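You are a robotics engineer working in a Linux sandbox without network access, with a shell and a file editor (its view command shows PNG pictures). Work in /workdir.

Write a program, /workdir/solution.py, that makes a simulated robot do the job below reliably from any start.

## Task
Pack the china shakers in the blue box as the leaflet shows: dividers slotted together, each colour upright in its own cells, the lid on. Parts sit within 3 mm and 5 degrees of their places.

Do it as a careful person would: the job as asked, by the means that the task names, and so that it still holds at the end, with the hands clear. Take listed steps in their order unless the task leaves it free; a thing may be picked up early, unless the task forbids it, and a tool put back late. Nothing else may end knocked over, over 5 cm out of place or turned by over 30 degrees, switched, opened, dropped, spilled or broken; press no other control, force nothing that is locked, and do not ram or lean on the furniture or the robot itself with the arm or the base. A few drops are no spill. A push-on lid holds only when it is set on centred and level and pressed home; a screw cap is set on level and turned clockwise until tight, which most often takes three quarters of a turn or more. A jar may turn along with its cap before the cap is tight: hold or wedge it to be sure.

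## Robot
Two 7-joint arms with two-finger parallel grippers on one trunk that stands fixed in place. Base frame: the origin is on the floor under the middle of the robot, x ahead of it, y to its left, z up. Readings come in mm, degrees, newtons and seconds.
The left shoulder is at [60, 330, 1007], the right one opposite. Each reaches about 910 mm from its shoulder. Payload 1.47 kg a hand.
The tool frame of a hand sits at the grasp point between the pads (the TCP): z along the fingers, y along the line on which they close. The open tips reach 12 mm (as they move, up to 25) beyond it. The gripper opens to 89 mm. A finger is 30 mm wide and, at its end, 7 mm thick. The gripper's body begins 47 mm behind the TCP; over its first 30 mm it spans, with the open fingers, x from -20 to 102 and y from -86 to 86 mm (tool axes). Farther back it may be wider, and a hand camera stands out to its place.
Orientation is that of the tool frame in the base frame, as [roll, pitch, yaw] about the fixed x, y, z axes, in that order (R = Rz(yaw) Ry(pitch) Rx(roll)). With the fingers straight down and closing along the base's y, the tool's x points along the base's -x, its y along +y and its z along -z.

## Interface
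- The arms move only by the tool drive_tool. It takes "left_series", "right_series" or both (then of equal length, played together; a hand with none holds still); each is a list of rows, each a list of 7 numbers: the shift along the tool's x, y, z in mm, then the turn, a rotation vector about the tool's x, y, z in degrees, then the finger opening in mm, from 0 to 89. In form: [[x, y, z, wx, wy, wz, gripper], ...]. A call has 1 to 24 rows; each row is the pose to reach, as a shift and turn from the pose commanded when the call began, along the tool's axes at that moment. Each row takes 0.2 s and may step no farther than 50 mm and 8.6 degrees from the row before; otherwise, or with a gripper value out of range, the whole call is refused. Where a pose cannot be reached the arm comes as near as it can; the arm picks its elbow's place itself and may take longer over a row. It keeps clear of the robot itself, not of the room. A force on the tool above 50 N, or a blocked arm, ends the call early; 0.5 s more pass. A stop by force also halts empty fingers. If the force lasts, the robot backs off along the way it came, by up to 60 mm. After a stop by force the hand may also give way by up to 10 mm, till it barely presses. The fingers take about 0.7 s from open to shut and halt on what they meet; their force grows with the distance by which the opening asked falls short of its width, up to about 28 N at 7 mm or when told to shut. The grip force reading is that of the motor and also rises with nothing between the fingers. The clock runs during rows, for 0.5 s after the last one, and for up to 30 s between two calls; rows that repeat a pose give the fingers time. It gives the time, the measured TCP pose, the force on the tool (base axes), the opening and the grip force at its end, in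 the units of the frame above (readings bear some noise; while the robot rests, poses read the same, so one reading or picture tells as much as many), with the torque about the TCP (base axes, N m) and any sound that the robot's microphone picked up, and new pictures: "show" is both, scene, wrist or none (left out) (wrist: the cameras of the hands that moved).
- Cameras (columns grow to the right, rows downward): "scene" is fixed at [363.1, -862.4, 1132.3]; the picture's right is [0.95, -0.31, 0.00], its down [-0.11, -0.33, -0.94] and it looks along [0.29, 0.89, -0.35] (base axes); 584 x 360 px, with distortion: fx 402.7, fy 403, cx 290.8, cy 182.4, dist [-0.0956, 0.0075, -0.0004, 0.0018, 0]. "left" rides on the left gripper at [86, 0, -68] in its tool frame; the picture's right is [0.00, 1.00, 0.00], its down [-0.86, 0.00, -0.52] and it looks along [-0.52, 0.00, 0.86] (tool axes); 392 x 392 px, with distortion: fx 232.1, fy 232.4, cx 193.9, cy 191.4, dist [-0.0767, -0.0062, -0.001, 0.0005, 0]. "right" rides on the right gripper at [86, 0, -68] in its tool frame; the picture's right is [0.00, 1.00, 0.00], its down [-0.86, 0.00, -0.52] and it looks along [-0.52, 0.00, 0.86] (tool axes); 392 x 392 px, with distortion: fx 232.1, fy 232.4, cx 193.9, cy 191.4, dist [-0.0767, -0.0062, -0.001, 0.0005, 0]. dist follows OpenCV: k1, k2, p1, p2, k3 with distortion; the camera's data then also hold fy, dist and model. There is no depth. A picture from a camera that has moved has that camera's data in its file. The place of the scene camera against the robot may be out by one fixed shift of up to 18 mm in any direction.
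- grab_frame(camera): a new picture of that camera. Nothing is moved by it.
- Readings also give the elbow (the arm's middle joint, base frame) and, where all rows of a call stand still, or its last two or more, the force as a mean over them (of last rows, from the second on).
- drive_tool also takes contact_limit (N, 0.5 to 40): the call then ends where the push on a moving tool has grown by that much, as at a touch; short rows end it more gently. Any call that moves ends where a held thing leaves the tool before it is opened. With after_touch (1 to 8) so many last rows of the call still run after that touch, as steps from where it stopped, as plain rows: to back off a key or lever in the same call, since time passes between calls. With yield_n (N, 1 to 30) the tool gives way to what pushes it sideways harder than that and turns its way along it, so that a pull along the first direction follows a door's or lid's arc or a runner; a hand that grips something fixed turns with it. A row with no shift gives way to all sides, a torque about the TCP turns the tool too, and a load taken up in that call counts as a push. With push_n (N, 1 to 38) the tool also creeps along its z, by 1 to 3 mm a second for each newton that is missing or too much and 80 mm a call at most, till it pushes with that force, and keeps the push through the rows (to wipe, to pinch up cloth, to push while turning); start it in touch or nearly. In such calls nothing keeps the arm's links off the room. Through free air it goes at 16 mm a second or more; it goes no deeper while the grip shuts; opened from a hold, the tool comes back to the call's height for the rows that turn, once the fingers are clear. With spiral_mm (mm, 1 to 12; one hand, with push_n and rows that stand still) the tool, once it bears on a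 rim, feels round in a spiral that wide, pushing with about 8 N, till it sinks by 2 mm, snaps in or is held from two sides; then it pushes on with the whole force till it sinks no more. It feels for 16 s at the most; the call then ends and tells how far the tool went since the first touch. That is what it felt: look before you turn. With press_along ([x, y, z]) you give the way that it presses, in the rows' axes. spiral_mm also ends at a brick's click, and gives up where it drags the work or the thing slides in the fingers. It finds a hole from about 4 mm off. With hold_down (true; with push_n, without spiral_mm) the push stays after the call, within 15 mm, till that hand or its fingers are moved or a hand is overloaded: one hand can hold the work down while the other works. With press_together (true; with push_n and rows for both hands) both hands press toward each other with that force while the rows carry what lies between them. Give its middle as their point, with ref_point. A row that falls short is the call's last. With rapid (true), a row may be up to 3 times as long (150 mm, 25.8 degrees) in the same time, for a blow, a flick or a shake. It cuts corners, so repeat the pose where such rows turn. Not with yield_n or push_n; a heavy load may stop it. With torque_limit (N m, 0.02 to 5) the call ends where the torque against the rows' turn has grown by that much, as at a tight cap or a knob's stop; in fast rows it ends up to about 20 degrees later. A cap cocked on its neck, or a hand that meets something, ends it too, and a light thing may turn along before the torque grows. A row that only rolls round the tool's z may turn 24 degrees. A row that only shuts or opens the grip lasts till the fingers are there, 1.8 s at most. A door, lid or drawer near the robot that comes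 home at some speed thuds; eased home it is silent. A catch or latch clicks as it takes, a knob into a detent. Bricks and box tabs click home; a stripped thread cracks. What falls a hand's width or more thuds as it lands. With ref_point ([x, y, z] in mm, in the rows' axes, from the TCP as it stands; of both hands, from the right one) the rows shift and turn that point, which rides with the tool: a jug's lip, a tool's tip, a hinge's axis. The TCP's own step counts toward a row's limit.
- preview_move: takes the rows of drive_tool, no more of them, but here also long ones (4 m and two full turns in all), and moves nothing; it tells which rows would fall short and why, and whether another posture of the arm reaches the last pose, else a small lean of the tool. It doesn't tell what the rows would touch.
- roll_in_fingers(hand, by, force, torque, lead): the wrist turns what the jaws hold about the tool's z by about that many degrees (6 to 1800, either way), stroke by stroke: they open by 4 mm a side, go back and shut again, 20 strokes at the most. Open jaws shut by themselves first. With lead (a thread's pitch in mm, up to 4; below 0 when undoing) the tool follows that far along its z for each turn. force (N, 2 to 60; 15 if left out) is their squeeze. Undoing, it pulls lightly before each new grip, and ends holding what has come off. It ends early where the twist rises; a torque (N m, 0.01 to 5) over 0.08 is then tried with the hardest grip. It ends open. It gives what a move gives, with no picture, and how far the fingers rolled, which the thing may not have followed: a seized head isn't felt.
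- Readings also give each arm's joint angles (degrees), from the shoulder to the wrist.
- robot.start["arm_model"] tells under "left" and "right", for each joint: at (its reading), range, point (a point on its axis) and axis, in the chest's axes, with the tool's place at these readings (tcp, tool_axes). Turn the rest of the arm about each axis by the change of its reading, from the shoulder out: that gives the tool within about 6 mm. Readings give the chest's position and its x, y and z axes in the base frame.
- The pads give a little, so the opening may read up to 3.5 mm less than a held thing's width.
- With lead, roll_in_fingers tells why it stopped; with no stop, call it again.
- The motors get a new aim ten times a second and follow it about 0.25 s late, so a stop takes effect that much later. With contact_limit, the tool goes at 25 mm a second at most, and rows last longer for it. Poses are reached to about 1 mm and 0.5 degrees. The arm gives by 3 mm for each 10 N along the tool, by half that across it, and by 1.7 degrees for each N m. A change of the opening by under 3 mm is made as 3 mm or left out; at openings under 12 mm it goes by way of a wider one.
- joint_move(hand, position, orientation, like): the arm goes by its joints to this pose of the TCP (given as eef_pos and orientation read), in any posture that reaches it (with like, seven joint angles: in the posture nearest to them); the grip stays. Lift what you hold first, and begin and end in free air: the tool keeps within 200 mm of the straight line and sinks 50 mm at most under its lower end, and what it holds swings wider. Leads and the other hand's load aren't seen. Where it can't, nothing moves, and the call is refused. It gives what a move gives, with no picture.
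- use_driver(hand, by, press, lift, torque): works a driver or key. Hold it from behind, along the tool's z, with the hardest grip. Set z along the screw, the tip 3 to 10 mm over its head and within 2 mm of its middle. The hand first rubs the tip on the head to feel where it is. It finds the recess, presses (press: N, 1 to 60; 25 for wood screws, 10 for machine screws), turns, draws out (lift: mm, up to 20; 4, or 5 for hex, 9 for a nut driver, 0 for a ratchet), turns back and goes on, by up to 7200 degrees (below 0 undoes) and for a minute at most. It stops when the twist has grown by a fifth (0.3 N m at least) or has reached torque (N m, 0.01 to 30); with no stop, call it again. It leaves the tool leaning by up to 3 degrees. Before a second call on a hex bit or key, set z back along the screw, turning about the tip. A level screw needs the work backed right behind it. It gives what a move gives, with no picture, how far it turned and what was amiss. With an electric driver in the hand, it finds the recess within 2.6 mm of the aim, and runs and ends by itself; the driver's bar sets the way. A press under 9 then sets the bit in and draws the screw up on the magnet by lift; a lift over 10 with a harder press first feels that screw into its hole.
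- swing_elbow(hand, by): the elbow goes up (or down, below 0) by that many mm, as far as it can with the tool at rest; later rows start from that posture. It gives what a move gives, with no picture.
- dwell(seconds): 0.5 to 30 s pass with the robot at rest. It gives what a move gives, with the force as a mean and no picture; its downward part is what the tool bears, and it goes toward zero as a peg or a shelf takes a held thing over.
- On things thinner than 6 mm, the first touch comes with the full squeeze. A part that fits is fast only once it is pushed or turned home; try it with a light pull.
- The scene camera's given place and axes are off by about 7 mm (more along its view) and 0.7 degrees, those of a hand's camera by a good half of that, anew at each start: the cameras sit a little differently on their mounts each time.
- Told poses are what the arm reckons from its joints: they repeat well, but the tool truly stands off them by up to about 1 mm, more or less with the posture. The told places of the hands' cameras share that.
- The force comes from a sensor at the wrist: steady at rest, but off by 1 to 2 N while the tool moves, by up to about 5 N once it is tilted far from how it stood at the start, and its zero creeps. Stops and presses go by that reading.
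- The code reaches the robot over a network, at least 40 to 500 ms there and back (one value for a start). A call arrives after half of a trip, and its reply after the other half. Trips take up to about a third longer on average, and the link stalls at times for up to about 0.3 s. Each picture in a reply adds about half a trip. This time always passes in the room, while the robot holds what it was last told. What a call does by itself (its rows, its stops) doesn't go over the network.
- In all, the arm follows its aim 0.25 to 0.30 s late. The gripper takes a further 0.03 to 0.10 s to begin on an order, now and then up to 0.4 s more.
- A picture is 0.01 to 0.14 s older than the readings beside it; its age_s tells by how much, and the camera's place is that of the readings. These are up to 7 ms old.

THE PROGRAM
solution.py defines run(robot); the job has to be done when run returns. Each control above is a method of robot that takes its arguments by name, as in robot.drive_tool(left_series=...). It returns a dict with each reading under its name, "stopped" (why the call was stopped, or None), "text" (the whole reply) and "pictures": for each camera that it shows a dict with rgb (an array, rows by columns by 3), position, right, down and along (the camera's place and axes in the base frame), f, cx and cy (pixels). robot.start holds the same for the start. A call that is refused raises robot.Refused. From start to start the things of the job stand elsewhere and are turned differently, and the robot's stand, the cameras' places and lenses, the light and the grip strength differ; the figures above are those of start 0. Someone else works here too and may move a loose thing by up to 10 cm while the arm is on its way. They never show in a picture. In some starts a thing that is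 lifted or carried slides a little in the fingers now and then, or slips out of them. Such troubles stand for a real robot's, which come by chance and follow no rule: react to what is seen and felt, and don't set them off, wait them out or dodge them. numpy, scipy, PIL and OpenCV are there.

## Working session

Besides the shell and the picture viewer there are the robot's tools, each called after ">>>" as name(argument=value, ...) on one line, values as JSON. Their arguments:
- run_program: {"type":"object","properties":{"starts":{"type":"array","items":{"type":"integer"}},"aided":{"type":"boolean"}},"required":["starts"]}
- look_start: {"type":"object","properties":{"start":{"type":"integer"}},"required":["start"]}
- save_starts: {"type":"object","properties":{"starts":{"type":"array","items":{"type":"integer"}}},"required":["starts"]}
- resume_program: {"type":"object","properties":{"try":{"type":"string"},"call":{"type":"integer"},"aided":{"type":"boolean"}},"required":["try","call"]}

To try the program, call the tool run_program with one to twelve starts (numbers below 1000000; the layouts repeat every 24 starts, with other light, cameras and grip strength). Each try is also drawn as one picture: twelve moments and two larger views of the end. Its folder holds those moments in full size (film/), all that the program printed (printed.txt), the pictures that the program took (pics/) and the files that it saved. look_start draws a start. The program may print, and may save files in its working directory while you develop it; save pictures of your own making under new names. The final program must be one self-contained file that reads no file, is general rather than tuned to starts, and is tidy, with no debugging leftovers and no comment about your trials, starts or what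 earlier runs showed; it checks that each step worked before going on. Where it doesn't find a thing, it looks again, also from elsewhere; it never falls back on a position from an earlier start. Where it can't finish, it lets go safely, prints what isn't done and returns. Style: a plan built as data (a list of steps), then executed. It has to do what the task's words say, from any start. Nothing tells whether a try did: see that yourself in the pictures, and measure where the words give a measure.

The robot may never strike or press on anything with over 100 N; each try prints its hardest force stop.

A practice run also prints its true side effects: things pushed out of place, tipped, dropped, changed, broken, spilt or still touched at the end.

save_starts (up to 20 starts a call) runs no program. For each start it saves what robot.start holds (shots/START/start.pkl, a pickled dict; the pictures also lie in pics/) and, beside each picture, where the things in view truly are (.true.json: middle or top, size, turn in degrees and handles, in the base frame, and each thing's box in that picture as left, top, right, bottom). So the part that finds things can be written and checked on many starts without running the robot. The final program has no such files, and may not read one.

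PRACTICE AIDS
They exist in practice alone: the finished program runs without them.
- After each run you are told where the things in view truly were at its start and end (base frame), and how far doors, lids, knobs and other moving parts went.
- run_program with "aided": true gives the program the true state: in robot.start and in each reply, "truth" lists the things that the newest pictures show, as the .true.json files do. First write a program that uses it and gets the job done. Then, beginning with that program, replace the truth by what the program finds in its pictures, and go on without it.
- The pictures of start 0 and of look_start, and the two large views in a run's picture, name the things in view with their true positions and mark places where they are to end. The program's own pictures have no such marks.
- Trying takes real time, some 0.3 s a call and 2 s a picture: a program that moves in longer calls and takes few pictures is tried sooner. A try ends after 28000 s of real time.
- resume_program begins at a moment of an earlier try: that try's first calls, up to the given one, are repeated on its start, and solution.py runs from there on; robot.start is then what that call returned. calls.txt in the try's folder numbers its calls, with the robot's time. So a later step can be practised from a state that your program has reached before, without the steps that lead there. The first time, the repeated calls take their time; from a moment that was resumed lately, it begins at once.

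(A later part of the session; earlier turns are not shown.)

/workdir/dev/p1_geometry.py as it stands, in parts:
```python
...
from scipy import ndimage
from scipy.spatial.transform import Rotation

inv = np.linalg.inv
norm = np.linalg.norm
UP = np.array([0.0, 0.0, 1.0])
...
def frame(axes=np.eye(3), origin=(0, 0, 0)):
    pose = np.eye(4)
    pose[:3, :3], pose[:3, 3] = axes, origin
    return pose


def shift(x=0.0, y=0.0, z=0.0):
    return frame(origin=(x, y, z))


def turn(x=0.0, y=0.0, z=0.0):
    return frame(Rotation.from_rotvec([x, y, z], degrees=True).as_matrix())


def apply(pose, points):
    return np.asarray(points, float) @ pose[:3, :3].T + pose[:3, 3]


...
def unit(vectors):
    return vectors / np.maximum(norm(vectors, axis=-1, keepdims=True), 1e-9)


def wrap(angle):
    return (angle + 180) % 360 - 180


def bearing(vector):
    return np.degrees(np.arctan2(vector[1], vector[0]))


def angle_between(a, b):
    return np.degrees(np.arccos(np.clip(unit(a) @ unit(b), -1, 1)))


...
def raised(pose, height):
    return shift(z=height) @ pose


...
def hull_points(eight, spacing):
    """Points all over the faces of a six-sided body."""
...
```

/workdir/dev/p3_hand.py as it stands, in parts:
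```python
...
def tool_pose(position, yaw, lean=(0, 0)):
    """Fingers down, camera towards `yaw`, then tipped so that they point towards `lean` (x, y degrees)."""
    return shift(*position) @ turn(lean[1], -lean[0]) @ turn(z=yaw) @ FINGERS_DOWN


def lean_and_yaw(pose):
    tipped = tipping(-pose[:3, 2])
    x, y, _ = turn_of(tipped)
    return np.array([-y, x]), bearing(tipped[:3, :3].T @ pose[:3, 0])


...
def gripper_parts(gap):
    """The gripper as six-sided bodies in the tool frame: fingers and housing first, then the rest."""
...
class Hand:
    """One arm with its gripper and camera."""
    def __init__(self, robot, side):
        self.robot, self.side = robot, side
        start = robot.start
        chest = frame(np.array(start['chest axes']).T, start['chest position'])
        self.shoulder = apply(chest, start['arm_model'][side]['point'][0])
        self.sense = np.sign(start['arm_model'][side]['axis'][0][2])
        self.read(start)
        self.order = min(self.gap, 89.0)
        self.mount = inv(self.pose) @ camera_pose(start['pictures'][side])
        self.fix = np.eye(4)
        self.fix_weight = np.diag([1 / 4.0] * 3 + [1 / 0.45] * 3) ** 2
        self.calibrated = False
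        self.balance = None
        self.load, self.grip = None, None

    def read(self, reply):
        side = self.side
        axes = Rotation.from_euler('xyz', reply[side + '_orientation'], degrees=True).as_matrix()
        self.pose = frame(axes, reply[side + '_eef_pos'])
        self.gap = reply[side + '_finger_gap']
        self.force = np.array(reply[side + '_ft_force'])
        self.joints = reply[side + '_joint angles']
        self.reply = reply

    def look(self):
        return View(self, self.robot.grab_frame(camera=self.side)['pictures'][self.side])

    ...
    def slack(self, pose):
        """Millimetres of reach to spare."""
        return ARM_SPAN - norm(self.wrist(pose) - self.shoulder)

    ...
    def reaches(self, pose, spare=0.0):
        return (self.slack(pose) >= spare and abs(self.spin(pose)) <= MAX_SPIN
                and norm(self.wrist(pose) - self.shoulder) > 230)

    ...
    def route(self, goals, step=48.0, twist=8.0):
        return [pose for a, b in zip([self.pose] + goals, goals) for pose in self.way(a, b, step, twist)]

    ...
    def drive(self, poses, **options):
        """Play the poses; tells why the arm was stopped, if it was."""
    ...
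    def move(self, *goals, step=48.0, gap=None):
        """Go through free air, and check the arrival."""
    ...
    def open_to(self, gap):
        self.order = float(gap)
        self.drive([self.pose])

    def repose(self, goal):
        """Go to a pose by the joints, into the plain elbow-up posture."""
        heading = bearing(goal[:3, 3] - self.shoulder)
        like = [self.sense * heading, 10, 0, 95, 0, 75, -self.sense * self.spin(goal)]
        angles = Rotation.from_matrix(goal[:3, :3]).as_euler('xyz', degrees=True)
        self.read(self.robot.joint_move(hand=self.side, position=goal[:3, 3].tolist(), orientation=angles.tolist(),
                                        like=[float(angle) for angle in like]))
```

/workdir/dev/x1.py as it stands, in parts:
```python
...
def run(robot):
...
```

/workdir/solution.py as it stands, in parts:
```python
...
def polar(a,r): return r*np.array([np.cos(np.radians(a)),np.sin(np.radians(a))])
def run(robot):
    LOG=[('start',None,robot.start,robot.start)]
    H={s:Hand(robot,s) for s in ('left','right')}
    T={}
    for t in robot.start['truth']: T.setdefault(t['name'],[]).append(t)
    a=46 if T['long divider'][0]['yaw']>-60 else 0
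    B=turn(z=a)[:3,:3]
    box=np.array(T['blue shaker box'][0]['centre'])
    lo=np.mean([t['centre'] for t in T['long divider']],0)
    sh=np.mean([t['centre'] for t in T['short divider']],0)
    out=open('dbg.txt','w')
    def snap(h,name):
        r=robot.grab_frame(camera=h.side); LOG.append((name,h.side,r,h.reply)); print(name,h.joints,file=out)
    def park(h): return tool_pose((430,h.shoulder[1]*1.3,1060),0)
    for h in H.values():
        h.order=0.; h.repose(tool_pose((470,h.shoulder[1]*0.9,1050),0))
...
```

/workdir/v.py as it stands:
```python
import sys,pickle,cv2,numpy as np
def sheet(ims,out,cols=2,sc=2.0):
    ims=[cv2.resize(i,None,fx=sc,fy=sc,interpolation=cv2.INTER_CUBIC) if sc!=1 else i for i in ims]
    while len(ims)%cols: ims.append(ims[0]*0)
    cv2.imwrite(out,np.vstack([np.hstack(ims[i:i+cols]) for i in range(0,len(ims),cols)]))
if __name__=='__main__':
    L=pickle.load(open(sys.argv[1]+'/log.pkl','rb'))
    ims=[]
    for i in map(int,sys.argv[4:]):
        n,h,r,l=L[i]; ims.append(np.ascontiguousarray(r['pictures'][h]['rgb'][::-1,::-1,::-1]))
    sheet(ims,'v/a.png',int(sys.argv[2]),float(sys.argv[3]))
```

View /workdir/v/a.png

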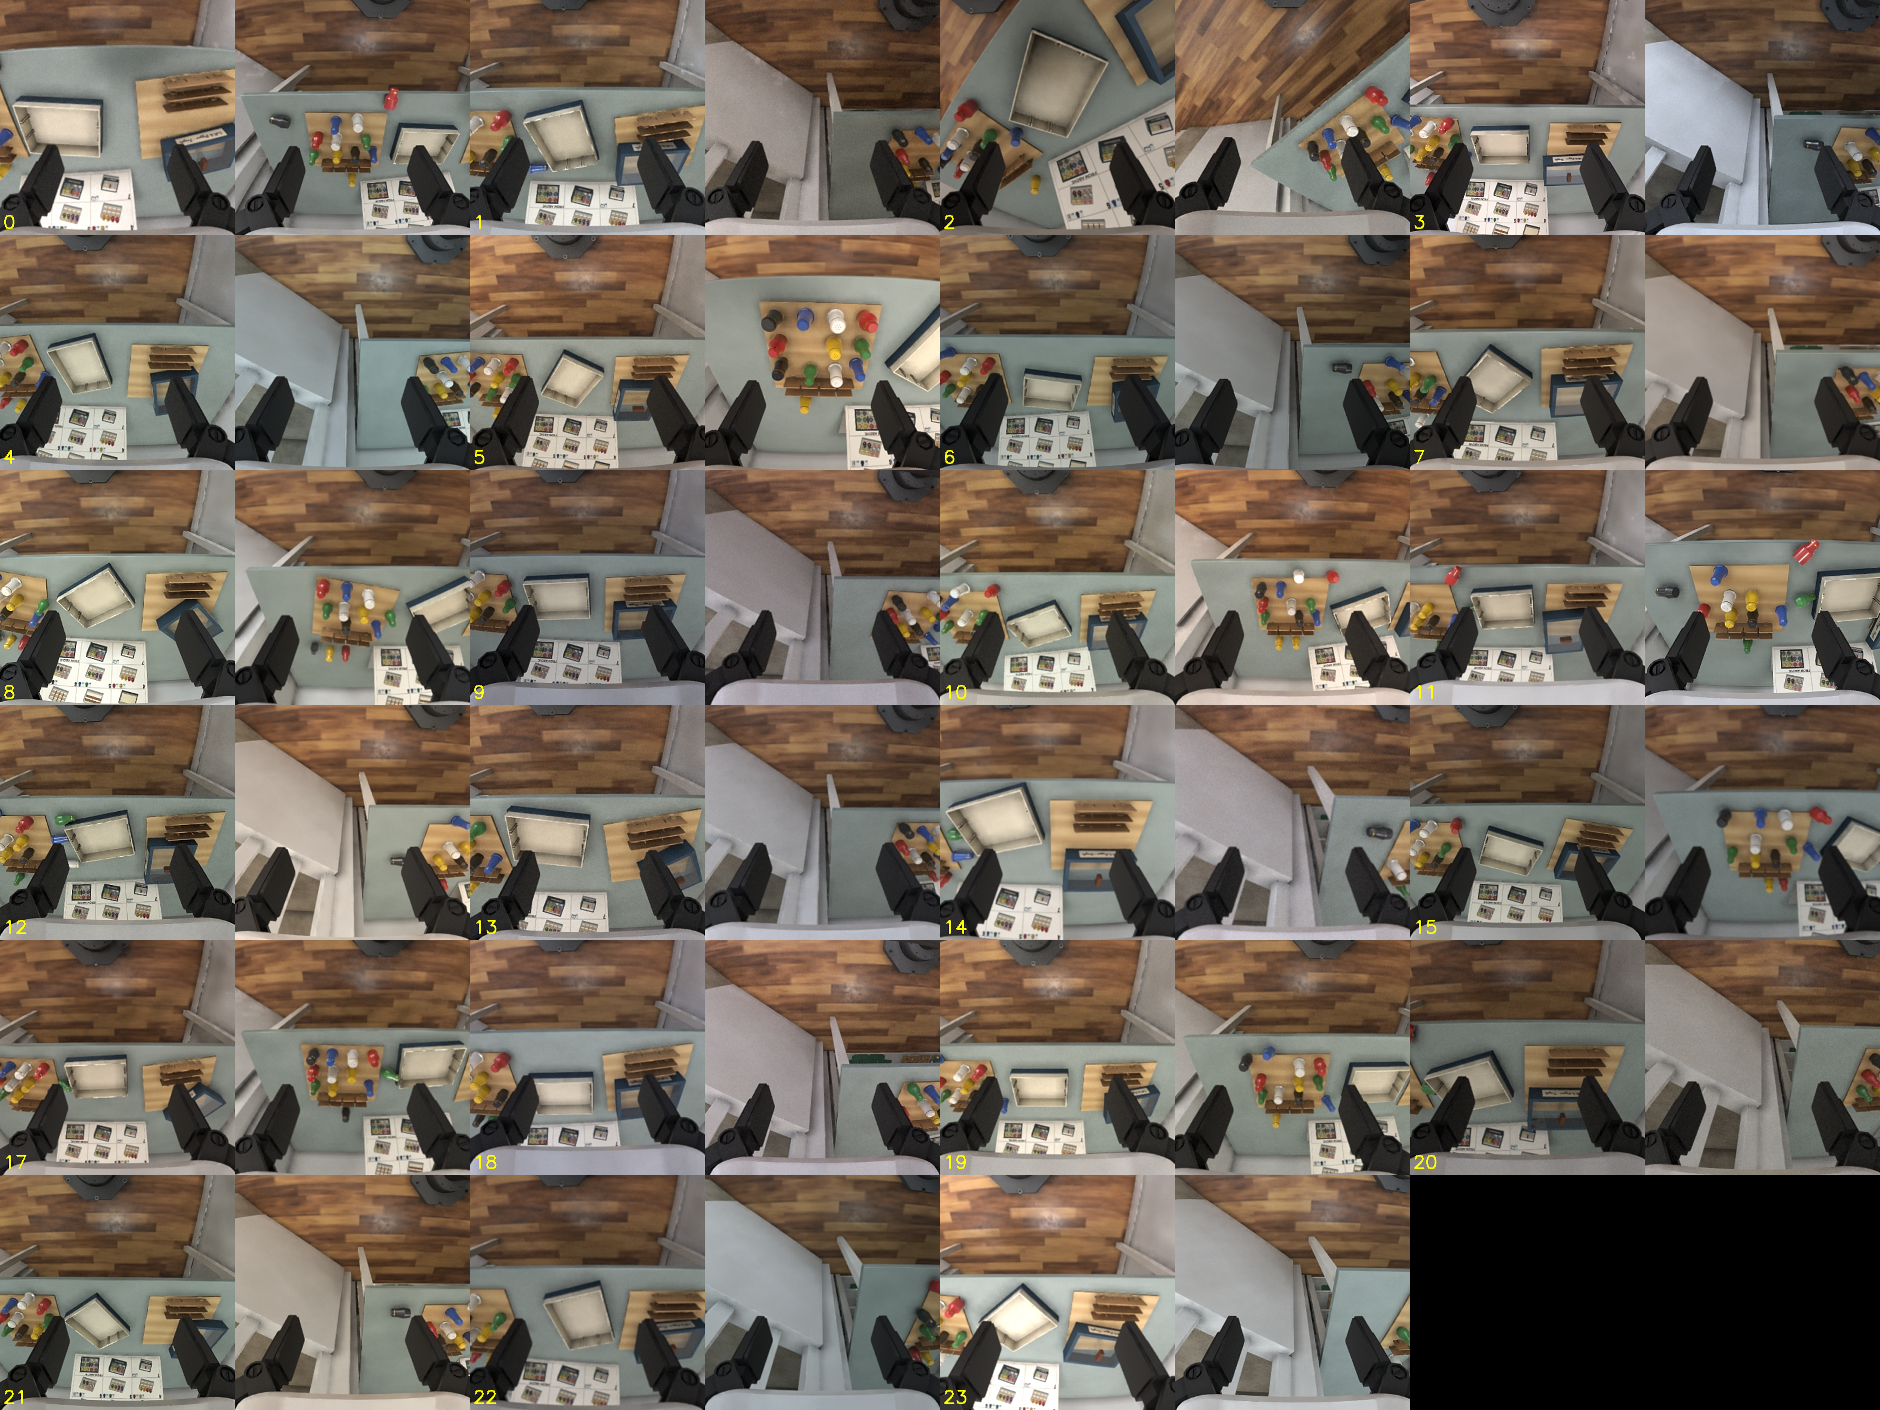

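```bash
cd /workdir && cat > t.py <<'E'
import pickle,json,cv2,numpy as np,glob
np.set_printoptions(precision=2,suppress=True,linewidth=200)
def stats(rgb):
    L=np.log(cv2.GaussianBlur(rgb.astype(np.float32),(0,0),1.2)+4)
    h=np.median(L[378:390,150:240].reshape(-1,3),0)
    D=L-h
    a=D[...,1]-D[...,0]; b=D[...,2]-D[...,1]
    m=(a>0.04)&(a<0.2)&(abs(b)<0.1)&(L[...,1]>4)
    if m.sum()<500: return h,np.zeros(3),0,0
    t=np.median(L[m],0)
    return h,t,m.mean(),np.array([a[m].std(),b[m].std(),L[m][:,1].std()])
def show(tag,rgb):
    h,t,f,sd=stats(rgb); print(tag,np.exp(h).round(),np.exp(t).round(),np.array([t[1]-t[0],t[2]-t[1]]),'rel',np.array([t[1]-t[0]-h[1]+h[0],t[2]-t[1]-h[2]+h[1],t[1]-h[1]]),round(f,2),sd)
for n in (0,1,2,3,4,6,9,10,14,18,22,23):
    s=pickle.load(open(f'shots/{n}/start.pkl','rb'))
    for h in ('left','right'): show((n,h[0]),s['pictures'][h]['rgb'])
L=pickle.load(open('runs/007_start13/log.pkl','rb'))
for i,(n,h,r,l) in enumerate(L):
    if h and i%2: show((i,n,h[0]),r['pictures'][h]['rgb'])
E
python3 t.py
```

```text
(0, 'l') [161. 152. 146.] [148. 153. 149.] [ 0.04 -0.03] rel [0.09 0.01 0.01] 0.34 [0.02 0.01 0.22]
(0, 'r') [171. 167. 165.] [127. 135. 130.] [ 0.06 -0.04] rel [ 0.08 -0.03 -0.21] 0.22 [0.01 0.01 0.14]
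(1, 'l') [165. 163. 163.] [132. 140. 134.] [ 0.06 -0.05] rel [ 0.07 -0.05 -0.15] 0.19 [0.01 0.03 0.19]
(1, 'r') [196. 188. 185.] [101. 101.  92.] [ 0.01 -0.09] rel [ 0.05 -0.07 -0.62] 0.06 [0.01 0.02 0.09]
(2, 'l') [124. 115. 105.] [110. 114. 108.] [ 0.03 -0.06] rel [ 0.11  0.03 -0.01] 0.33 [0.02 0.01 0.17]
(2, 'r') [170. 166. 162.] [137. 147. 141.] [ 0.07 -0.04] rel [ 0.09 -0.01 -0.12] 0.15 [0.01 0.01 0.12]
(3, 'l') [220. 204. 178.] [142. 145. 139.] [ 0.02 -0.04] rel [ 0.1   0.09 -0.34] 0.09 [0.02 0.02 0.13]
(3, 'r') [199. 208. 222.] [ 99. 111. 112.] [0.11 0.02] rel [ 0.07 -0.05 -0.63] 0.11 [0.01 0.01 0.11]
(4, 'l') [143. 142. 140.] [139. 151. 143.] [ 0.08 -0.05] rel [ 0.08 -0.04  0.06] 0.21 [0.01 0.02 0.19]
(4, 'r') [141. 151. 151.] [133. 154. 151.] [ 0.14 -0.02] rel [ 0.08 -0.02  0.02] 0.12 [0.01 0.01 0.14]
(6, 'l') [152. 151. 137.] [114. 126. 120.] [ 0.09 -0.05] rel [ 0.1   0.05 -0.18] 0.22 [0.02 0.02 0.15]
(6, 'r') [108. 113. 110.] [101. 112. 107.] [ 0.1  -0.05] rel [ 0.06 -0.03 -0.  ] 0.11 [0.01 0.01 0.12]
(9, 'l') [147. 149. 159.] [117. 125. 123.] [ 0.07 -0.01] rel [ 0.06 -0.07 -0.18] 0.19 [0.01 0.02 0.15]
(9, 'r') [174. 170. 179.] [122. 126. 123.] [ 0.04 -0.02] rel [ 0.06 -0.08 -0.3 ] 0.1 [0.01 0.01 0.09]
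(10, 'l') [184. 178. 168.] [147. 157. 147.] [ 0.06 -0.07] rel [ 0.09 -0.01 -0.13] 0.2 [0.02 0.02 0.18]
(10, 'r') [232. 215. 205.] [151. 153. 143.] [ 0.02 -0.07] rel [ 0.09 -0.02 -0.34] 0.21 [0.01 0.01 0.13]
(14, 'l') [199. 192. 183.] [149. 157. 150.] [ 0.05 -0.04] rel [ 0.08  0.01 -0.2 ] 0.24 [0.01 0.02 0.2 ]
(14, 'r') [200. 196. 205.] [131. 138. 136.] [ 0.05 -0.02] rel [ 0.07 -0.07 -0.35] 0.12 [0.01 0.01 0.13]
(18, 'l') [167. 166. 176.] [142. 149. 148.] [ 0.05 -0.01] rel [ 0.06 -0.07 -0.1 ] 0.19 [0.02 0.03 0.2 ]
(18, 'r') [187. 182. 190.] [135. 139. 135.] [ 0.03 -0.03] rel [ 0.06 -0.07 -0.27] 0.09 [0.01 0.01 0.09]
(22, 'l') [131. 123. 119.] [126. 133. 128.] [ 0.05 -0.03] rel [ 0.12 -0.    0.08] 0.27 [0.03 0.02 0.21]
(22, 'r') [162. 170. 176.] [104. 118. 115.] [ 0.12 -0.03] rel [ 0.07 -0.06 -0.37] 0.11 [0.01 0.01 0.12]
(23, 'l') [200. 195. 190.] [184. 192. 186.] [ 0.04 -0.03] rel [ 0.07 -0.   -0.01] 0.21 [0.01 0.02 0.21]
(23, 'r') [198. 201. 204.] [147. 162. 160.] [ 0.1  -0.01] rel [ 0.08 -0.03 -0.22] 0.12 [0.01 0.01 0.15]
(1, 'atred', 'r') [165. 167. 173.] [106. 116. 116.] [ 0.09 -0.  ] rel [ 0.07 -0.04 -0.36] 0.32 [0.01 0.01 0.11]
(3, 'sidered', 'l') [133. 129. 125.] [144. 149. 148.] [ 0.04 -0.01] rel [0.07 0.02 0.15] 0.12 [0.02 0.04 0.29]
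(5, 'atyellow', 'r') [153. 153. 156.] [118. 126. 122.] [ 0.06 -0.03] rel [ 0.06 -0.05 -0.2 ] 0.08 [0.02 0.02 0.19]
(7, 'sideyellow', 'l') [125. 119. 115.] [165. 166. 170.] [0.01 0.02] rel [0.05 0.06 0.33] 0.2 [0.02 0.03 0.3 ]
(9, 'atblue', 'r') [173. 174. 179.] [108. 116. 117.] [0.08 0.  ] rel [ 0.08 -0.03 -0.4 ] 0.12 [0.02 0.02 0.18]
(11, 'sideblue', 'l') [129. 125. 122.] [145. 150. 148.] [ 0.04 -0.01] rel [0.07 0.01 0.18] 0.11 [0.02 0.04 0.29]
(13, 'atgreen', 'r') [158. 158. 161.] [104. 114. 112.] [ 0.09 -0.02] rel [ 0.08 -0.04 -0.33] 0.17 [0.02 0.02 0.16]
(15, 'sidegreen', 'l') [132. 127. 124.] [164. 167. 167.] [0.02 0.  ] rel [0.05 0.03 0.27] 0.14 [0.02 0.04 0.3 ]
(17, 'atwhite', 'r') [165. 166. 170.] [107. 117. 116.] [ 0.09 -0.01] rel [ 0.09 -0.03 -0.35] 0.13 [0.02 0.02 0.17]
(19, 'sidewhite', 'l') [121. 117. 113.] [149. 151. 152.] [0.02 0.01] rel [0.05 0.04 0.26] 0.12 [0.02 0.04 0.28]
(21, 'atblack', 'r') [159. 160. 163.] [131. 138. 132.] [ 0.05 -0.04] rel [ 0.05 -0.06 -0.15] 0.04 [0.01 0.03 0.2 ]
(23, 'sideblack', 'l') [123. 120. 117.] [135. 142. 137.] [ 0.05 -0.04] rel [ 0.08 -0.01  0.17] 0.09 [0.02 0.04 0.28]
(25, 'atlong', 'r') [152. 154. 158.] [121. 129. 123.] [ 0.06 -0.05] rel [ 0.04 -0.07 -0.18] 0.02 [0.01 0.03 0.18]
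(27, 'ownlong', 'r') [121. 120. 118.] [112. 118. 115.] [ 0.06 -0.03] rel [ 0.06 -0.01 -0.02] 0.11 [0.01 0.02 0.15]
(29, 'sidelong', 'l') [131. 127. 124.] [143. 150. 146.] [ 0.05 -0.03] rel [0.08 0.   0.16] 0.1 [0.02 0.04 0.28]
(31, 'lid', 'l') [116. 112. 105.] [116. 120. 114.] [ 0.04 -0.05] rel [0.08 0.   0.08] 0.4 [0.01 0.02 0.19]
(33, 'lid', 'l') [116. 110. 102.] [118. 123. 116.] [ 0.05 -0.06] rel [0.1  0.01 0.11] 0.35 [0.02 0.03 0.25]
(35, 'lid', 'l') [114. 108. 101.] [115. 120. 114.] [ 0.04 -0.05] rel [0.09 0.02 0.1 ] 0.3 [0.02 0.02 0.18]
(37, 'lid', 'l') [105.  97.  89.] [116. 120. 112.] [ 0.04 -0.06] rel [0.12 0.03 0.21] 0.35 [0.03 0.02 0.24]
(39, 'atshort', 'l') [123. 113. 104.] [132. 133. 128.] [ 0.   -0.03] rel [0.09 0.04 0.17] 0.3 [0.04 0.02 0.2 ]
(41, 'sideshort', 'r') [141. 138. 135.] [131. 138. 134.] [ 0.05 -0.03] rel [ 0.07 -0.01 -0.  ] 0.04 [0.02 0.04 0.28]
(43, 'sideshort', 'r') [147. 144. 140.] [134. 141. 138.] [ 0.05 -0.03] rel [ 0.07 -0.   -0.02] 0.05 [0.02 0.04 0.31]
```

```bash
cd /workdir && cat > dev/p2_view.py <<'E'


# --------------------------------------------------------------------------
# Pictures
# --------------------------------------------------------------------------

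TABLE = 740.0


def camera_pose(picture):
    axes = np.array([picture['right'], picture['down'], picture['along']], float).T
    return frame(Rotation.from_matrix(axes).as_matrix(), picture['position'])


def sample(image, pixels):
    """The image's values at pixel places of any shape."""
    flat = pixels.reshape(-1, 2).astype(np.float32)
    padded = np.vstack([flat, np.zeros((256 - len(flat) % 256, 2), np.float32)]).reshape(-1, 256, 2)
    values = cv2.remap(image, padded, None, cv2.INTER_LINEAR, borderValue=0)
    return values.reshape(-1, *image.shape[2:])[:len(flat)].reshape(pixels.shape[:-1] + image.shape[2:])


def shades(rgb, blur):
    """Brightness, green against red, and blue against green, as logarithms."""
    red, green, blue = np.log(cv2.GaussianBlur(rgb, (0, 0), blur) + 4).transpose(2, 0, 1)
    return np.dstack([(red + green + blue) / 3, green - red, blue - green])


class Lens:
    def __init__(self, picture):
        self.focal = np.array([picture['f'], picture.get('fy', picture['f'])])
        self.centre = np.array([picture['cx'], picture['cy']])
        self.distortion = picture.get('dist', np.zeros(5))
        self.size = picture['rgb'].shape[:2]

    def project(self, points):
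        """Pixel places of points given in the camera's frame; far outside for those behind it."""
        flat = points[..., :2] / np.maximum(points[..., 2:], 1e-3)
        flat = flat / np.maximum(norm(flat, axis=-1, keepdims=True) / 1.65, 1)
        x, y = flat[..., 0], flat[..., 1]
        k1, k2, p1, p2, k3 = self.distortion
        r2 = x * x + y * y
        scale = 1 + r2 * (k1 + r2 * (k2 + r2 * k3))
        bent = np.stack([x * scale + 2 * p1 * x * y + p2 * (r2 + 2 * x * x),
                         y * scale + 2 * p2 * x * y + p1 * (r2 + 2 * y * y)], -1)
        return np.where(points[..., 2:] > 5, bent * self.focal + self.centre, -1000.0)


class View:
    """One picture of a hand's camera."""

    def __init__(self, hand, picture):
        self.hand, self.tool = hand, hand.pose
        self.told = camera_pose(picture)
        self.rgb = picture['rgb'].astype(np.float32)
        self.open = hand.open_field(hand.gap)
        self.shades = shades(self.rgb, 0.6) - self.table_shade()
        self.tones = {}

    def table_shade(self):
        """The table top's colour, which all others are measured against: a little greener than the gripper."""
        smooth = shades(self.rgb, 1.5)
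        housing = np.median(smooth[-12:-2, 150:-150].reshape(-1, 3), axis=0)
        shade = self.hand.table_shade
        if shade is None:
            shade = np.array([4.85, housing[1] + 0.08, -0.035])
        pixels = smooth[::3, ::3][self.open[::3, ::3] > 0]
        pixels = pixels[np.abs(pixels[:, 0] - 4.85) < 0.55]
        for width in (0.04, 0.035, 0.025, 0.025):
            alike = pixels[norm((pixels[:, 1:] - shade[1:]) * (1, 0.6), axis=1) < width]
            if len(alike) < 250:
                return shade
            shade = np.median(alike, axis=0)
        self.hand.table_shade = shade
        return shade

    @property
    def pose(self):
        return self.told @ self.hand.fix

    @property
    def eye(self):
        return self.pose[:3, 3]

    def project(self, points):
        return self.hand.lens.project(apply(inv(self.pose), points))

    def shows(self, points):
        return sample(self.open, self.project(points)) > 0.99

    def bare(self):
        smooth = cv2.GaussianBlur(self.shades, (0, 0), 1.2)
        return (norm(smooth / (0.6, 0.035, 0.055), axis=2) < 1).astype(np.float32)
E
python3 - <<'E'
import re
s=open('/workdir/dev/p3_hand.py').read()
s=s.replace("""        self.mount = inv(self.pose) @ camera_pose(start['pictures'][side])
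""","""        self.mount = inv(self.pose) @ camera_pose(start['pictures'][side])
        self.lens = Lens(start['pictures'][side])
""").replace("self.balance = None","self.table_shade = None")
s=s.replace("""    def look(self):
""","""    def open_field(self, gap):
        \"\"\"Where the gripper does not block the camera's picture.\"\"\"
        return self.field_at(int(round(np.clip(gap, 0, 89))))

    @functools.lru_cache(None)
    def field_at(self, gap):
        field = np.zeros(self.lens.size, np.uint8)
        field[6:-6, 6:-6] = 1
        for part in gripper_parts(gap)[0]:
            pixels = self.lens.project(apply(inv(self.mount), hull_points(part, 5)))
            cv2.fillConvexPoly(field, cv2.convexHull(pixels[pixels[:, 0] > -999].astype(np.int32)), 0)
        return cv2.erode(field, np.ones((11, 11), np.uint8)).astype(np.float32)

    def look(self):
""")
open('/workdir/dev/p3_hand.py','w').write(s)
E
cat > lib.py <<'E'
import pickle,glob,types,sys,time,cv2,numpy as np
from v import sheet
np.set_printoptions(precision=2,suppress=True,linewidth=200)
src=''.join(open(f).read() for f in sorted(glob.glob('/workdir/dev/p[0-9]*.py')))
open('/tmp/sol_all.py','w').write(src)
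exec(compile(src,'/tmp/sol_all.py','exec'),globals())
class Fake:
    def __init__(s,start): s.start=start
def load(run,start=None):
    L=pickle.load(open(f'/workdir/runs/{run}/log.pkl','rb'))
    st=L[0][2] if L[0][0]=='start' else pickle.load(open(f'/workdir/shots/{run.split("start")[1]}/start.pkl','rb'))
    H={s:Hand(Fake(st),s) for s in ('left','right')}
    for s in H: View(H[s],st['pictures'][s])
    V={}
    for i,(n,h,r,l) in enumerate(L):
        if h is None: continue
        H[h].read(l); V[i]=View(H[h],r['pictures'][h]); V[i].name=n; V[i].truth=r.get('truth')
    return H,V,L
def bgr(v): return np.ascontiguousarray(v.rgb[...,::-1]).astype(np.uint8)
E
cat > t.py <<'E'
from lib import *
ims=[]
def ov(v):
    a=bgr(v); a[v.bare()>0,2]=255
    c,_=cv2.findContours(v.open.astype(np.uint8),cv2.RETR_LIST,cv2.CHAIN_APPROX_NONE); cv2.drawContours(a,c,-1,(0,255,0),1); return a
for n in (1,2,3,9,18,22):
    st=pickle.load(open(f'shots/{n}/start.pkl','rb'))
    for s in ('left','right'): ims.append(ov(View(Hand(Fake(st),s),st['pictures'][s])))
H,V,L=load('007_start13')
for i in (1,2,5,6,25,26,27,31): ims.append(ov(V[i]))
sheet(ims,'v/a.png',5,0.9)
for n in range(24):
    if n!=16:
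        st=pickle.load(open(f'shots/{n}/start.pkl','rb')); print(n,st['left_eef_pos'],st['right_eef_pos'],end=' | ')
E
python3 t.py
```

```text
0 [552.3, 205.1, 989.0] [419.9, -194.7, 1071.0] | 1 [443.3, 132.9, 1009.4] [348.1, -608.1, 1050.9] | 2 [430.6, 474.5, 995.5] [461.1, 35.7, 1017.3] | 3 [353.3, 169.2, 1092.7] [353.2, -602.7, 1029.6] | 4 [417.3, 200.2, 1080.7] [356.5, -599.7, 1088.2] | 5 [364.3, 143.6, 1081.7] [561.8, -223.1, 989.3] | 6 [374.5, 115.4, 1073.6] [352.3, -604.0, 1060.8] | 7 [425.0, 182.1, 1015.4] [346.9, -609.6, 1033.3] | 8 [432.6, 164.7, 1072.7] [402.7, -227.7, 1056.9] | 9 [428.4, 176.0, 1075.3] [349.9, -606.3, 1087.2] | 10 [371.2, 124.9, 1073.7] [410.2, -214.0, 1093.6] | 11 [397.0, 236.0, 1081.4] [491.2, -110.6, 1019.7] | 12 [413.7, 206.7, 1069.5] [377.4, -574.6, 1071.5] | 13 [451.0, 204.9, 995.0] [357.3, -598.0, 1086.9] | 14 [483.7, 265.3, 1007.3] [446.1, -672.6, 991.4] | 15 [388.0, 252.3, 1075.5] [441.2, -141.5, 1041.8] | 17 [368.5, 132.6, 1080.6] [418.6, -197.3, 1082.0] | 18 [433.9, 160.4, 1018.0] [331.4, -624.6, 1005.1] | 19 [359.9, 153.4, 1083.3] [407.9, -218.6, 1067.9] | 20 [467.9, 258.9, 992.2] [443.8, -675.5, 1034.0] | 21 [364.9, 143.7, 1086.0] [352.3, -603.4, 1049.4] | 22 [439.3, 145.9, 1008.7] [443.1, -676.1, 1010.2] | 23 [404.7, 224.9, 1030.8] [442.1, -677.1, 984.4] | 
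```

View /workdir/v/a.png

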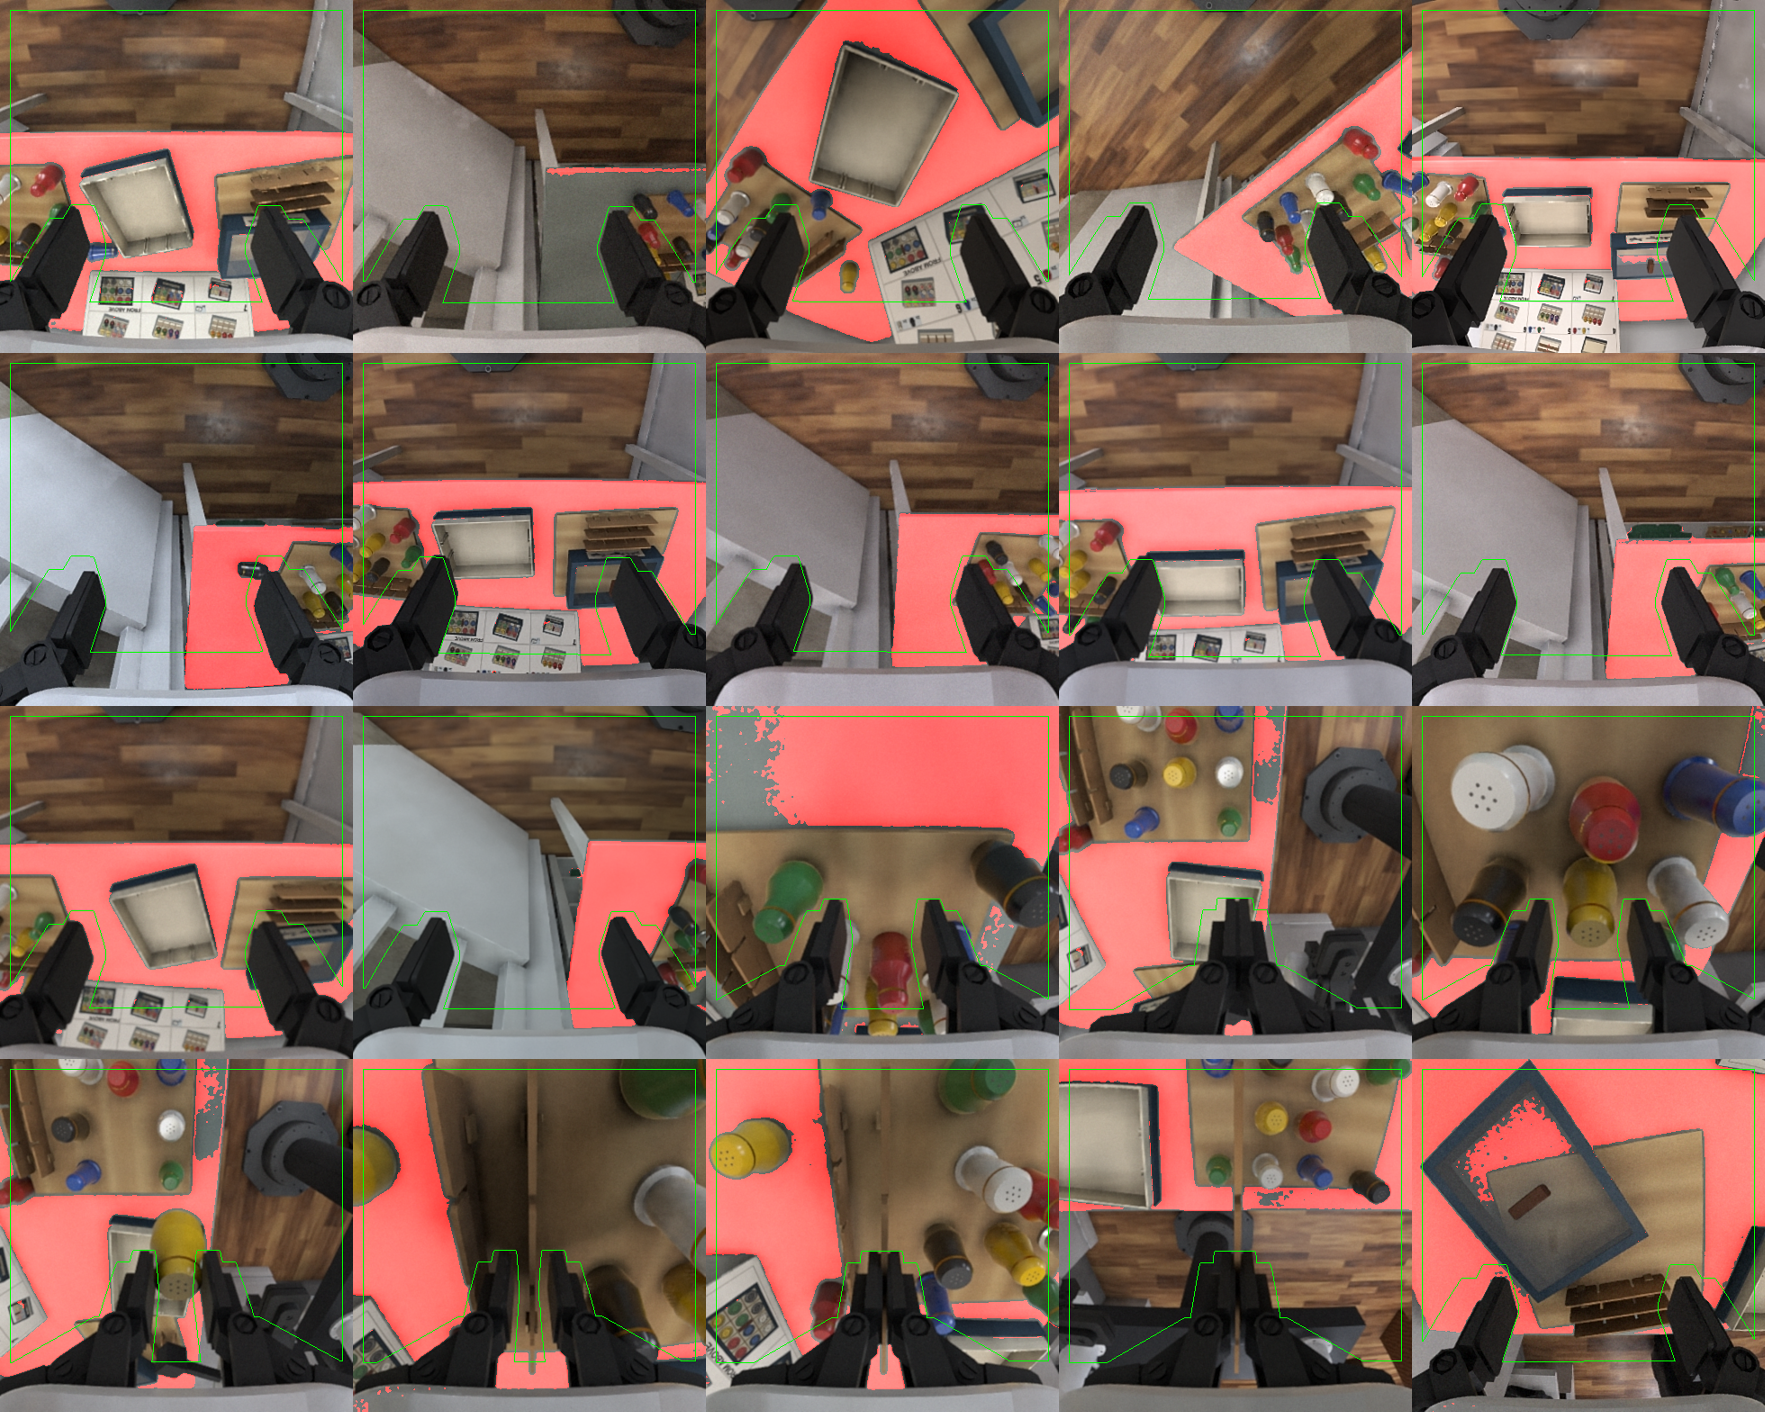

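```bash
cd /workdir && python3 - <<'E'
s=open('/workdir/dev/p3_hand.py').read()
a=s.index("    def open_field"); b=s.index("    def look(self)")
s=s[:a]+'''    def open_field(self):
        """Where the gripper does not block the camera's picture."""
        field = np.zeros(self.lens.size, np.uint8)
        field[:] = 1
        for part in gripper_parts(np.clip(self.gap, 0, 89))[0]:
            pixels = self.lens.project(apply(inv(self.mount @ self.fix), hull_points(part, 8)))
            cv2.fillConvexPoly(field, cv2.convexHull(pixels[pixels[:, 0] > -999].astype(np.int32)), 0)
        return cv2.erode(field, np.ones((9, 9), np.uint8), borderValue=0).astype(np.float32)

'''+s[b:]
s=s.replace('''    def read(self, reply):''','''    def over(self, heading, distance, height, spin=0.0, lean=0.0):
        """A pose given from the shoulder, the fingers leaning away from it."""
        position = np.r_[self.shoulder[:2] + polar(heading, distance), TABLE + height]
        return tool_pose(position, heading + spin, polar(heading, lean))

    @property
    def rest(self):
        return self.over(12 * np.sign(self.shoulder[1]), 350, 310)

    def read(self, reply):''')
open('/workdir/dev/p3_hand.py','w').write(s)
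s=open('/workdir/dev/p2_view.py').read()
s=s.replace("hand.open_field(hand.gap)","hand.open_field()")
s=s.replace('''class View:
    """One picture of a hand's camera."""

    def __init__(self, hand, picture):
''','''class View:
    """One picture of a hand's camera."""

    def __init__(self, hand, picture):
''')
open('/workdir/dev/p2_view.py','w').write(s)
s=open('/workdir/dev/p1_geometry.py').read()
s=s.replace('''def angle_between''','''def polar(angle, length=1.0):
    return length * np.array([np.cos(np.radians(angle)), np.sin(np.radians(angle))])


def angle_between''')
open('/workdir/dev/p1_geometry.py','w').write(s)
E
cat > dev/p4_table.py <<'E'


# --------------------------------------------------------------------------
# The table
# --------------------------------------------------------------------------

class Region:
    """The convex hull of points on the floor plan."""

    def __init__(self, points):
        self.sides = ConvexHull(points[:, :2]).equations

    def depth(self, points):
        """How far inside the points lie."""
        return -(points[..., :2] @ self.sides[:, :2].T + self.sides[:, 2]).max(-1)


class Table:
    """What the pictures so far tell of the table top, on a grid."""

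    STEP = 10.0

    def __init__(self, hands):
        self.shoulders = np.array([hand.shoulder for hand in hands])
        x, y = np.meshgrid(np.arange(0, 1100, self.STEP), np.arange(-1000, 1100, self.STEP), indexing='ij')
        self.grid = np.dstack([x, y, np.full(x.shape, TABLE)])
        self.seen, self.bare = np.zeros(x.shape), np.zeros(x.shape)
        self.sights = []
        self.top = self.room = None

    def add(self, view):
        seen = view.shows(self.grid) & (norm(self.grid - view.eye, axis=2) < 750)
        self.seen += seen
        self.bare += seen * sample(view.bare(), view.project(self.grid))
        self.sights.append(unit(view.eye - self.grid) * (seen & (norm(self.grid - view.eye, axis=2) < 500))[..., None])
        patches, count = ndimage.label(ndimage.binary_opening(self.bare > 0.45 * self.seen))
        sizes = np.bincount(patches.ravel())
        top = (patches > 0) & (sizes[patches] > 60)
        if top.any():
            self.top = Region(self.grid[top])
            self.room = Region(np.vstack([self.grid[top], self.shoulders * (0, 1.5, 0)]))

    def wanted(self):
        """Places in reach that are not known to be empty, how much each is wanted, and from where it was seen."""
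        inside = self.top.depth(self.grid)
        near = norm(self.grid[..., None, :2] - self.shoulders[:, :2], axis=-1).min(-1) < 880
        sights = np.array(self.sights)
        count = sights.any(-1).sum(0)
        empty = self.bare > 0.7 * self.seen
        need = np.where(inside > 15, np.where(empty, 0.4 * (count < 2), 0.75 ** count * (count < 6)),
                        (inside > -100) * (self.seen == 0))
        chosen = (need > 0) & near
        chosen[::2], chosen[:, ::2] = False, False
        return self.grid[chosen], need[chosen], sights[:, chosen]


def gain(hand, pose, field, places, need, sights):
    """How much new a picture from this pose would tell of these places."""
    camera = pose @ hand.mount
    rays = camera[:3, 3] - places
    shown = sample(field, hand.lens.project(apply(inv(camera), places + 20 * UP))) * (norm(rays, axis=1) < 480)
    novelty = np.degrees(np.arccos((sights * unit(rays)).sum(-1).max(0).clip(-1, 1))).clip(0, 35) / 35
    return (shown * need * novelty).sum()


def lookouts(hand, table):
    """Poses high over the table, clear of whatever stands around it."""
    side = np.sign(hand.shoulder[1])
    poses = [hand.over(side * heading, distance, 290, spin, lean) for heading in range(-36, 61, 12)
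             for distance in (420, 500, 580, 660) for spin in (-100, 0, 100) for lean in (5, 20, 35)]
    return [pose for pose in poses if hand.reaches(pose, 10) and table.room.depth(pose[:3, 3]) > 170
            and side * pose[1, 3] > -100]
E
sed -i 's/^from scipy.spatial.transform import Rotation/from scipy.spatial import ConvexHull\nfrom scipy.spatial.transform import Rotation/' dev/p1_geometry.py
cat > dev/x2.py <<'E'
import pickle,time
def run(robot):
    LOG=[('start',None,robot.start,robot.start)]
    H=[Hand(robot,s) for s in ('left','right')]
    out=open('dbg.txt','w')
    def snap(h,name):
        r=robot.grab_frame(camera=h.side); LOG.append((name,h.side,r,h.reply)); return View(h,r['pictures'][h.side])
    table=Table(H)
    for h in H: table.add(View(h,robot.start['pictures'][h.side]))
    try:
        for h in sorted(H,key=lambda h:abs(h.pose[1,3])):
            h.order=0.; h.repose(h.rest); h.open_to(0)
        cur=None
        for k in range(20):
            w=table.wanted()
            best=max(((gain(h,p,f,*w)*(1 if h is cur else 0.6),h,p) for h in H for f in [h.open_field()] for p in lookouts(h,table)),key=lambda x:x[0])
            g,h,p=best
            print(k,round(g),h.side,p[:3,3].round(),round(h.spin(p)),lean_and_yaw(p)[0].round(),h.reply['t'],file=out,flush=True)
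            if g<22: break
            if cur and cur is not h: cur.move(cur.rest)
            cur=h; h.move(p); table.add(snap(h,'survey'))
        cur.move(cur.rest)
        T={}
        for t in robot.start['truth']: T.setdefault(t['name'],[]).append(t)
        box=np.array(T['blue shaker box'][0]['centre'])
        def view(h,pt,spin,ln,d,name):
            A=bearing(pt-h.shoulder); R=tool_pose((0,0,0),A+spin,polar(A,ln))
            ray=h.mount[:3,:3]@unit(np.array([0,-.2,1]))
            P=shift(*(pt-R[:3,:3]@(h.mount[:3,3]+d*ray)))@R
            while h.slack(P)<10: P=shift(*unit(h.shoulder-P[:3,3])*[5,5,0])@P
            h.move(P); snap(h,name)
        h=H[0]
        for sp in (100,0,-100): view(h,box,sp,12,260,'box')
        if box[1]<350:
            h.move(h.rest); h=H[1]
            for sp in (100,0,-100): view(h,box,sp,25,270,'box')
        def near(name,p,r):
            c=[t for t in r['truth'] if t['name']==name]
            return min(c,key=lambda t:norm(np.array(t['centre'])-p)) if c else None
        def truth(): 
            r=robot.grab_frame(camera=h.side); LOG.append(('lift',h.side,r,h.reply)); return r
        todo=[min(T['long divider'],key=lambda t:norm(np.array(t['centre'])-h.shoulder))]
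        todo+=[t for n in T if 'china' in n for t in T[n] if t['tilt']<3 and norm((np.array(t['centre'])-h.shoulder)[:2])<690][:5]
        for t in todo:
            name=t['name']; c=np.array(t['centre']); div='div' in name
            for again in range(2):
                A=bearing(c-h.shoulder)
                yaw=t['yaw'] if div else A
                if abs(wrap(yaw-A))>90: yaw+=180
                gap=14 if div else 44
                G=tool_pose(c+UP*((20-22+25) if div else (31-14+23)),yaw)
                if div and h.slack(G)<0: G=shift(*-polar(yaw,25))@G
                h.move(raised(G,130),gap=gap); h.move(raised(G,40))
                t2=near(name,c,truth())
                if t2 is None or norm(np.array(t2['centre'])-c)<3: break
                print('MOVED',name,c,t2,file=out); t=t2; c=np.array(t['centre']); h.move(raised(G,130))
            if h.slack(G)<-3 or t2 is None: h.move(raised(G,130)); continue
            h.move(G,step=20); h.open_to(0)
            s=f'{name} t={h.reply["t"]} gap {h.gap}'
            lost=False
            for P in (raised(G,60),shift(*-polar(A,60),130)@G@turn(z=40),shift(*-polar(A,20),130)@G,raised(G,12)):
                h.move(P); r=truth(); t2=near(name,P[:3,3],r)
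                if t2: s+=f' | {h.gap} {(apply(inv(h.pose),t2["centre"])-apply(inv(G),c)).round(1)} {t2["tilt"]}'
                if h.gap<1.5: lost=True; s+=f' LOST {t2} {h.reply["text"][-200:]!r}'; break
            print(s,file=out,flush=True)
            if not lost:
                h.drive(h.route([raised(G,-2)],5),contact_limit=4); h.open_to(gap); h.move(raised(G,130))
            else: h.move(raised(G,130))
    except Trouble as e: print(e); print(e,file=out)
    pickle.dump(LOG,open('log.pkl','wb'))
E
cat dev/p[0-9]*.py dev/x2.py > solution.py; cat > t.py <<'E'
from lib import *
for n in (1,2,14):
    st=pickle.load(open(f'shots/{n}/start.pkl','rb')); H=[Hand(Fake(st),s) for s in ('left','right')]
    t0=time.time(); table=Table(H)
    for h in H: table.add(View(h,st['pictures'][h.side]))
    w=table.wanted()
    for h in H:
        h.gap=0; f=h.open_field(); c=[(gain(h,p,f,*w),p) for p in lookouts(h,table)]; g,p=max(c,key=lambda x:x[0]); print(n,h.side,len(c),g,p[:3,3],h.spin(p),len(w[0]),time.time()-t0)
E
python3 t.py
```

```text
1 left 117 391.5078125 [ 639.97  330.02 1030.  ] 0.0 826 0.1344163417816162
1 right 36 288.2242492977023 [ 594.18   57.96 1030.  ] 0.0 826 0.19356107711791992
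2 left 180 360.10761718749995 [ 640.1  330.2 1030. ] 0.0 953 0.14040613174438477
2 right 36 176.48585497868422 [ 594.05   58.14 1030.  ] 0.0 953 0.1996011734008789
14 left 180 459.896875 [ 593.95  -57.84 1030.  ] 0.0 1453 0.15639114379882812
14 right 144 481.45937499999997 [ 627.33 -209.31 1030.  ] 0.0 1453 0.25446605682373047
```

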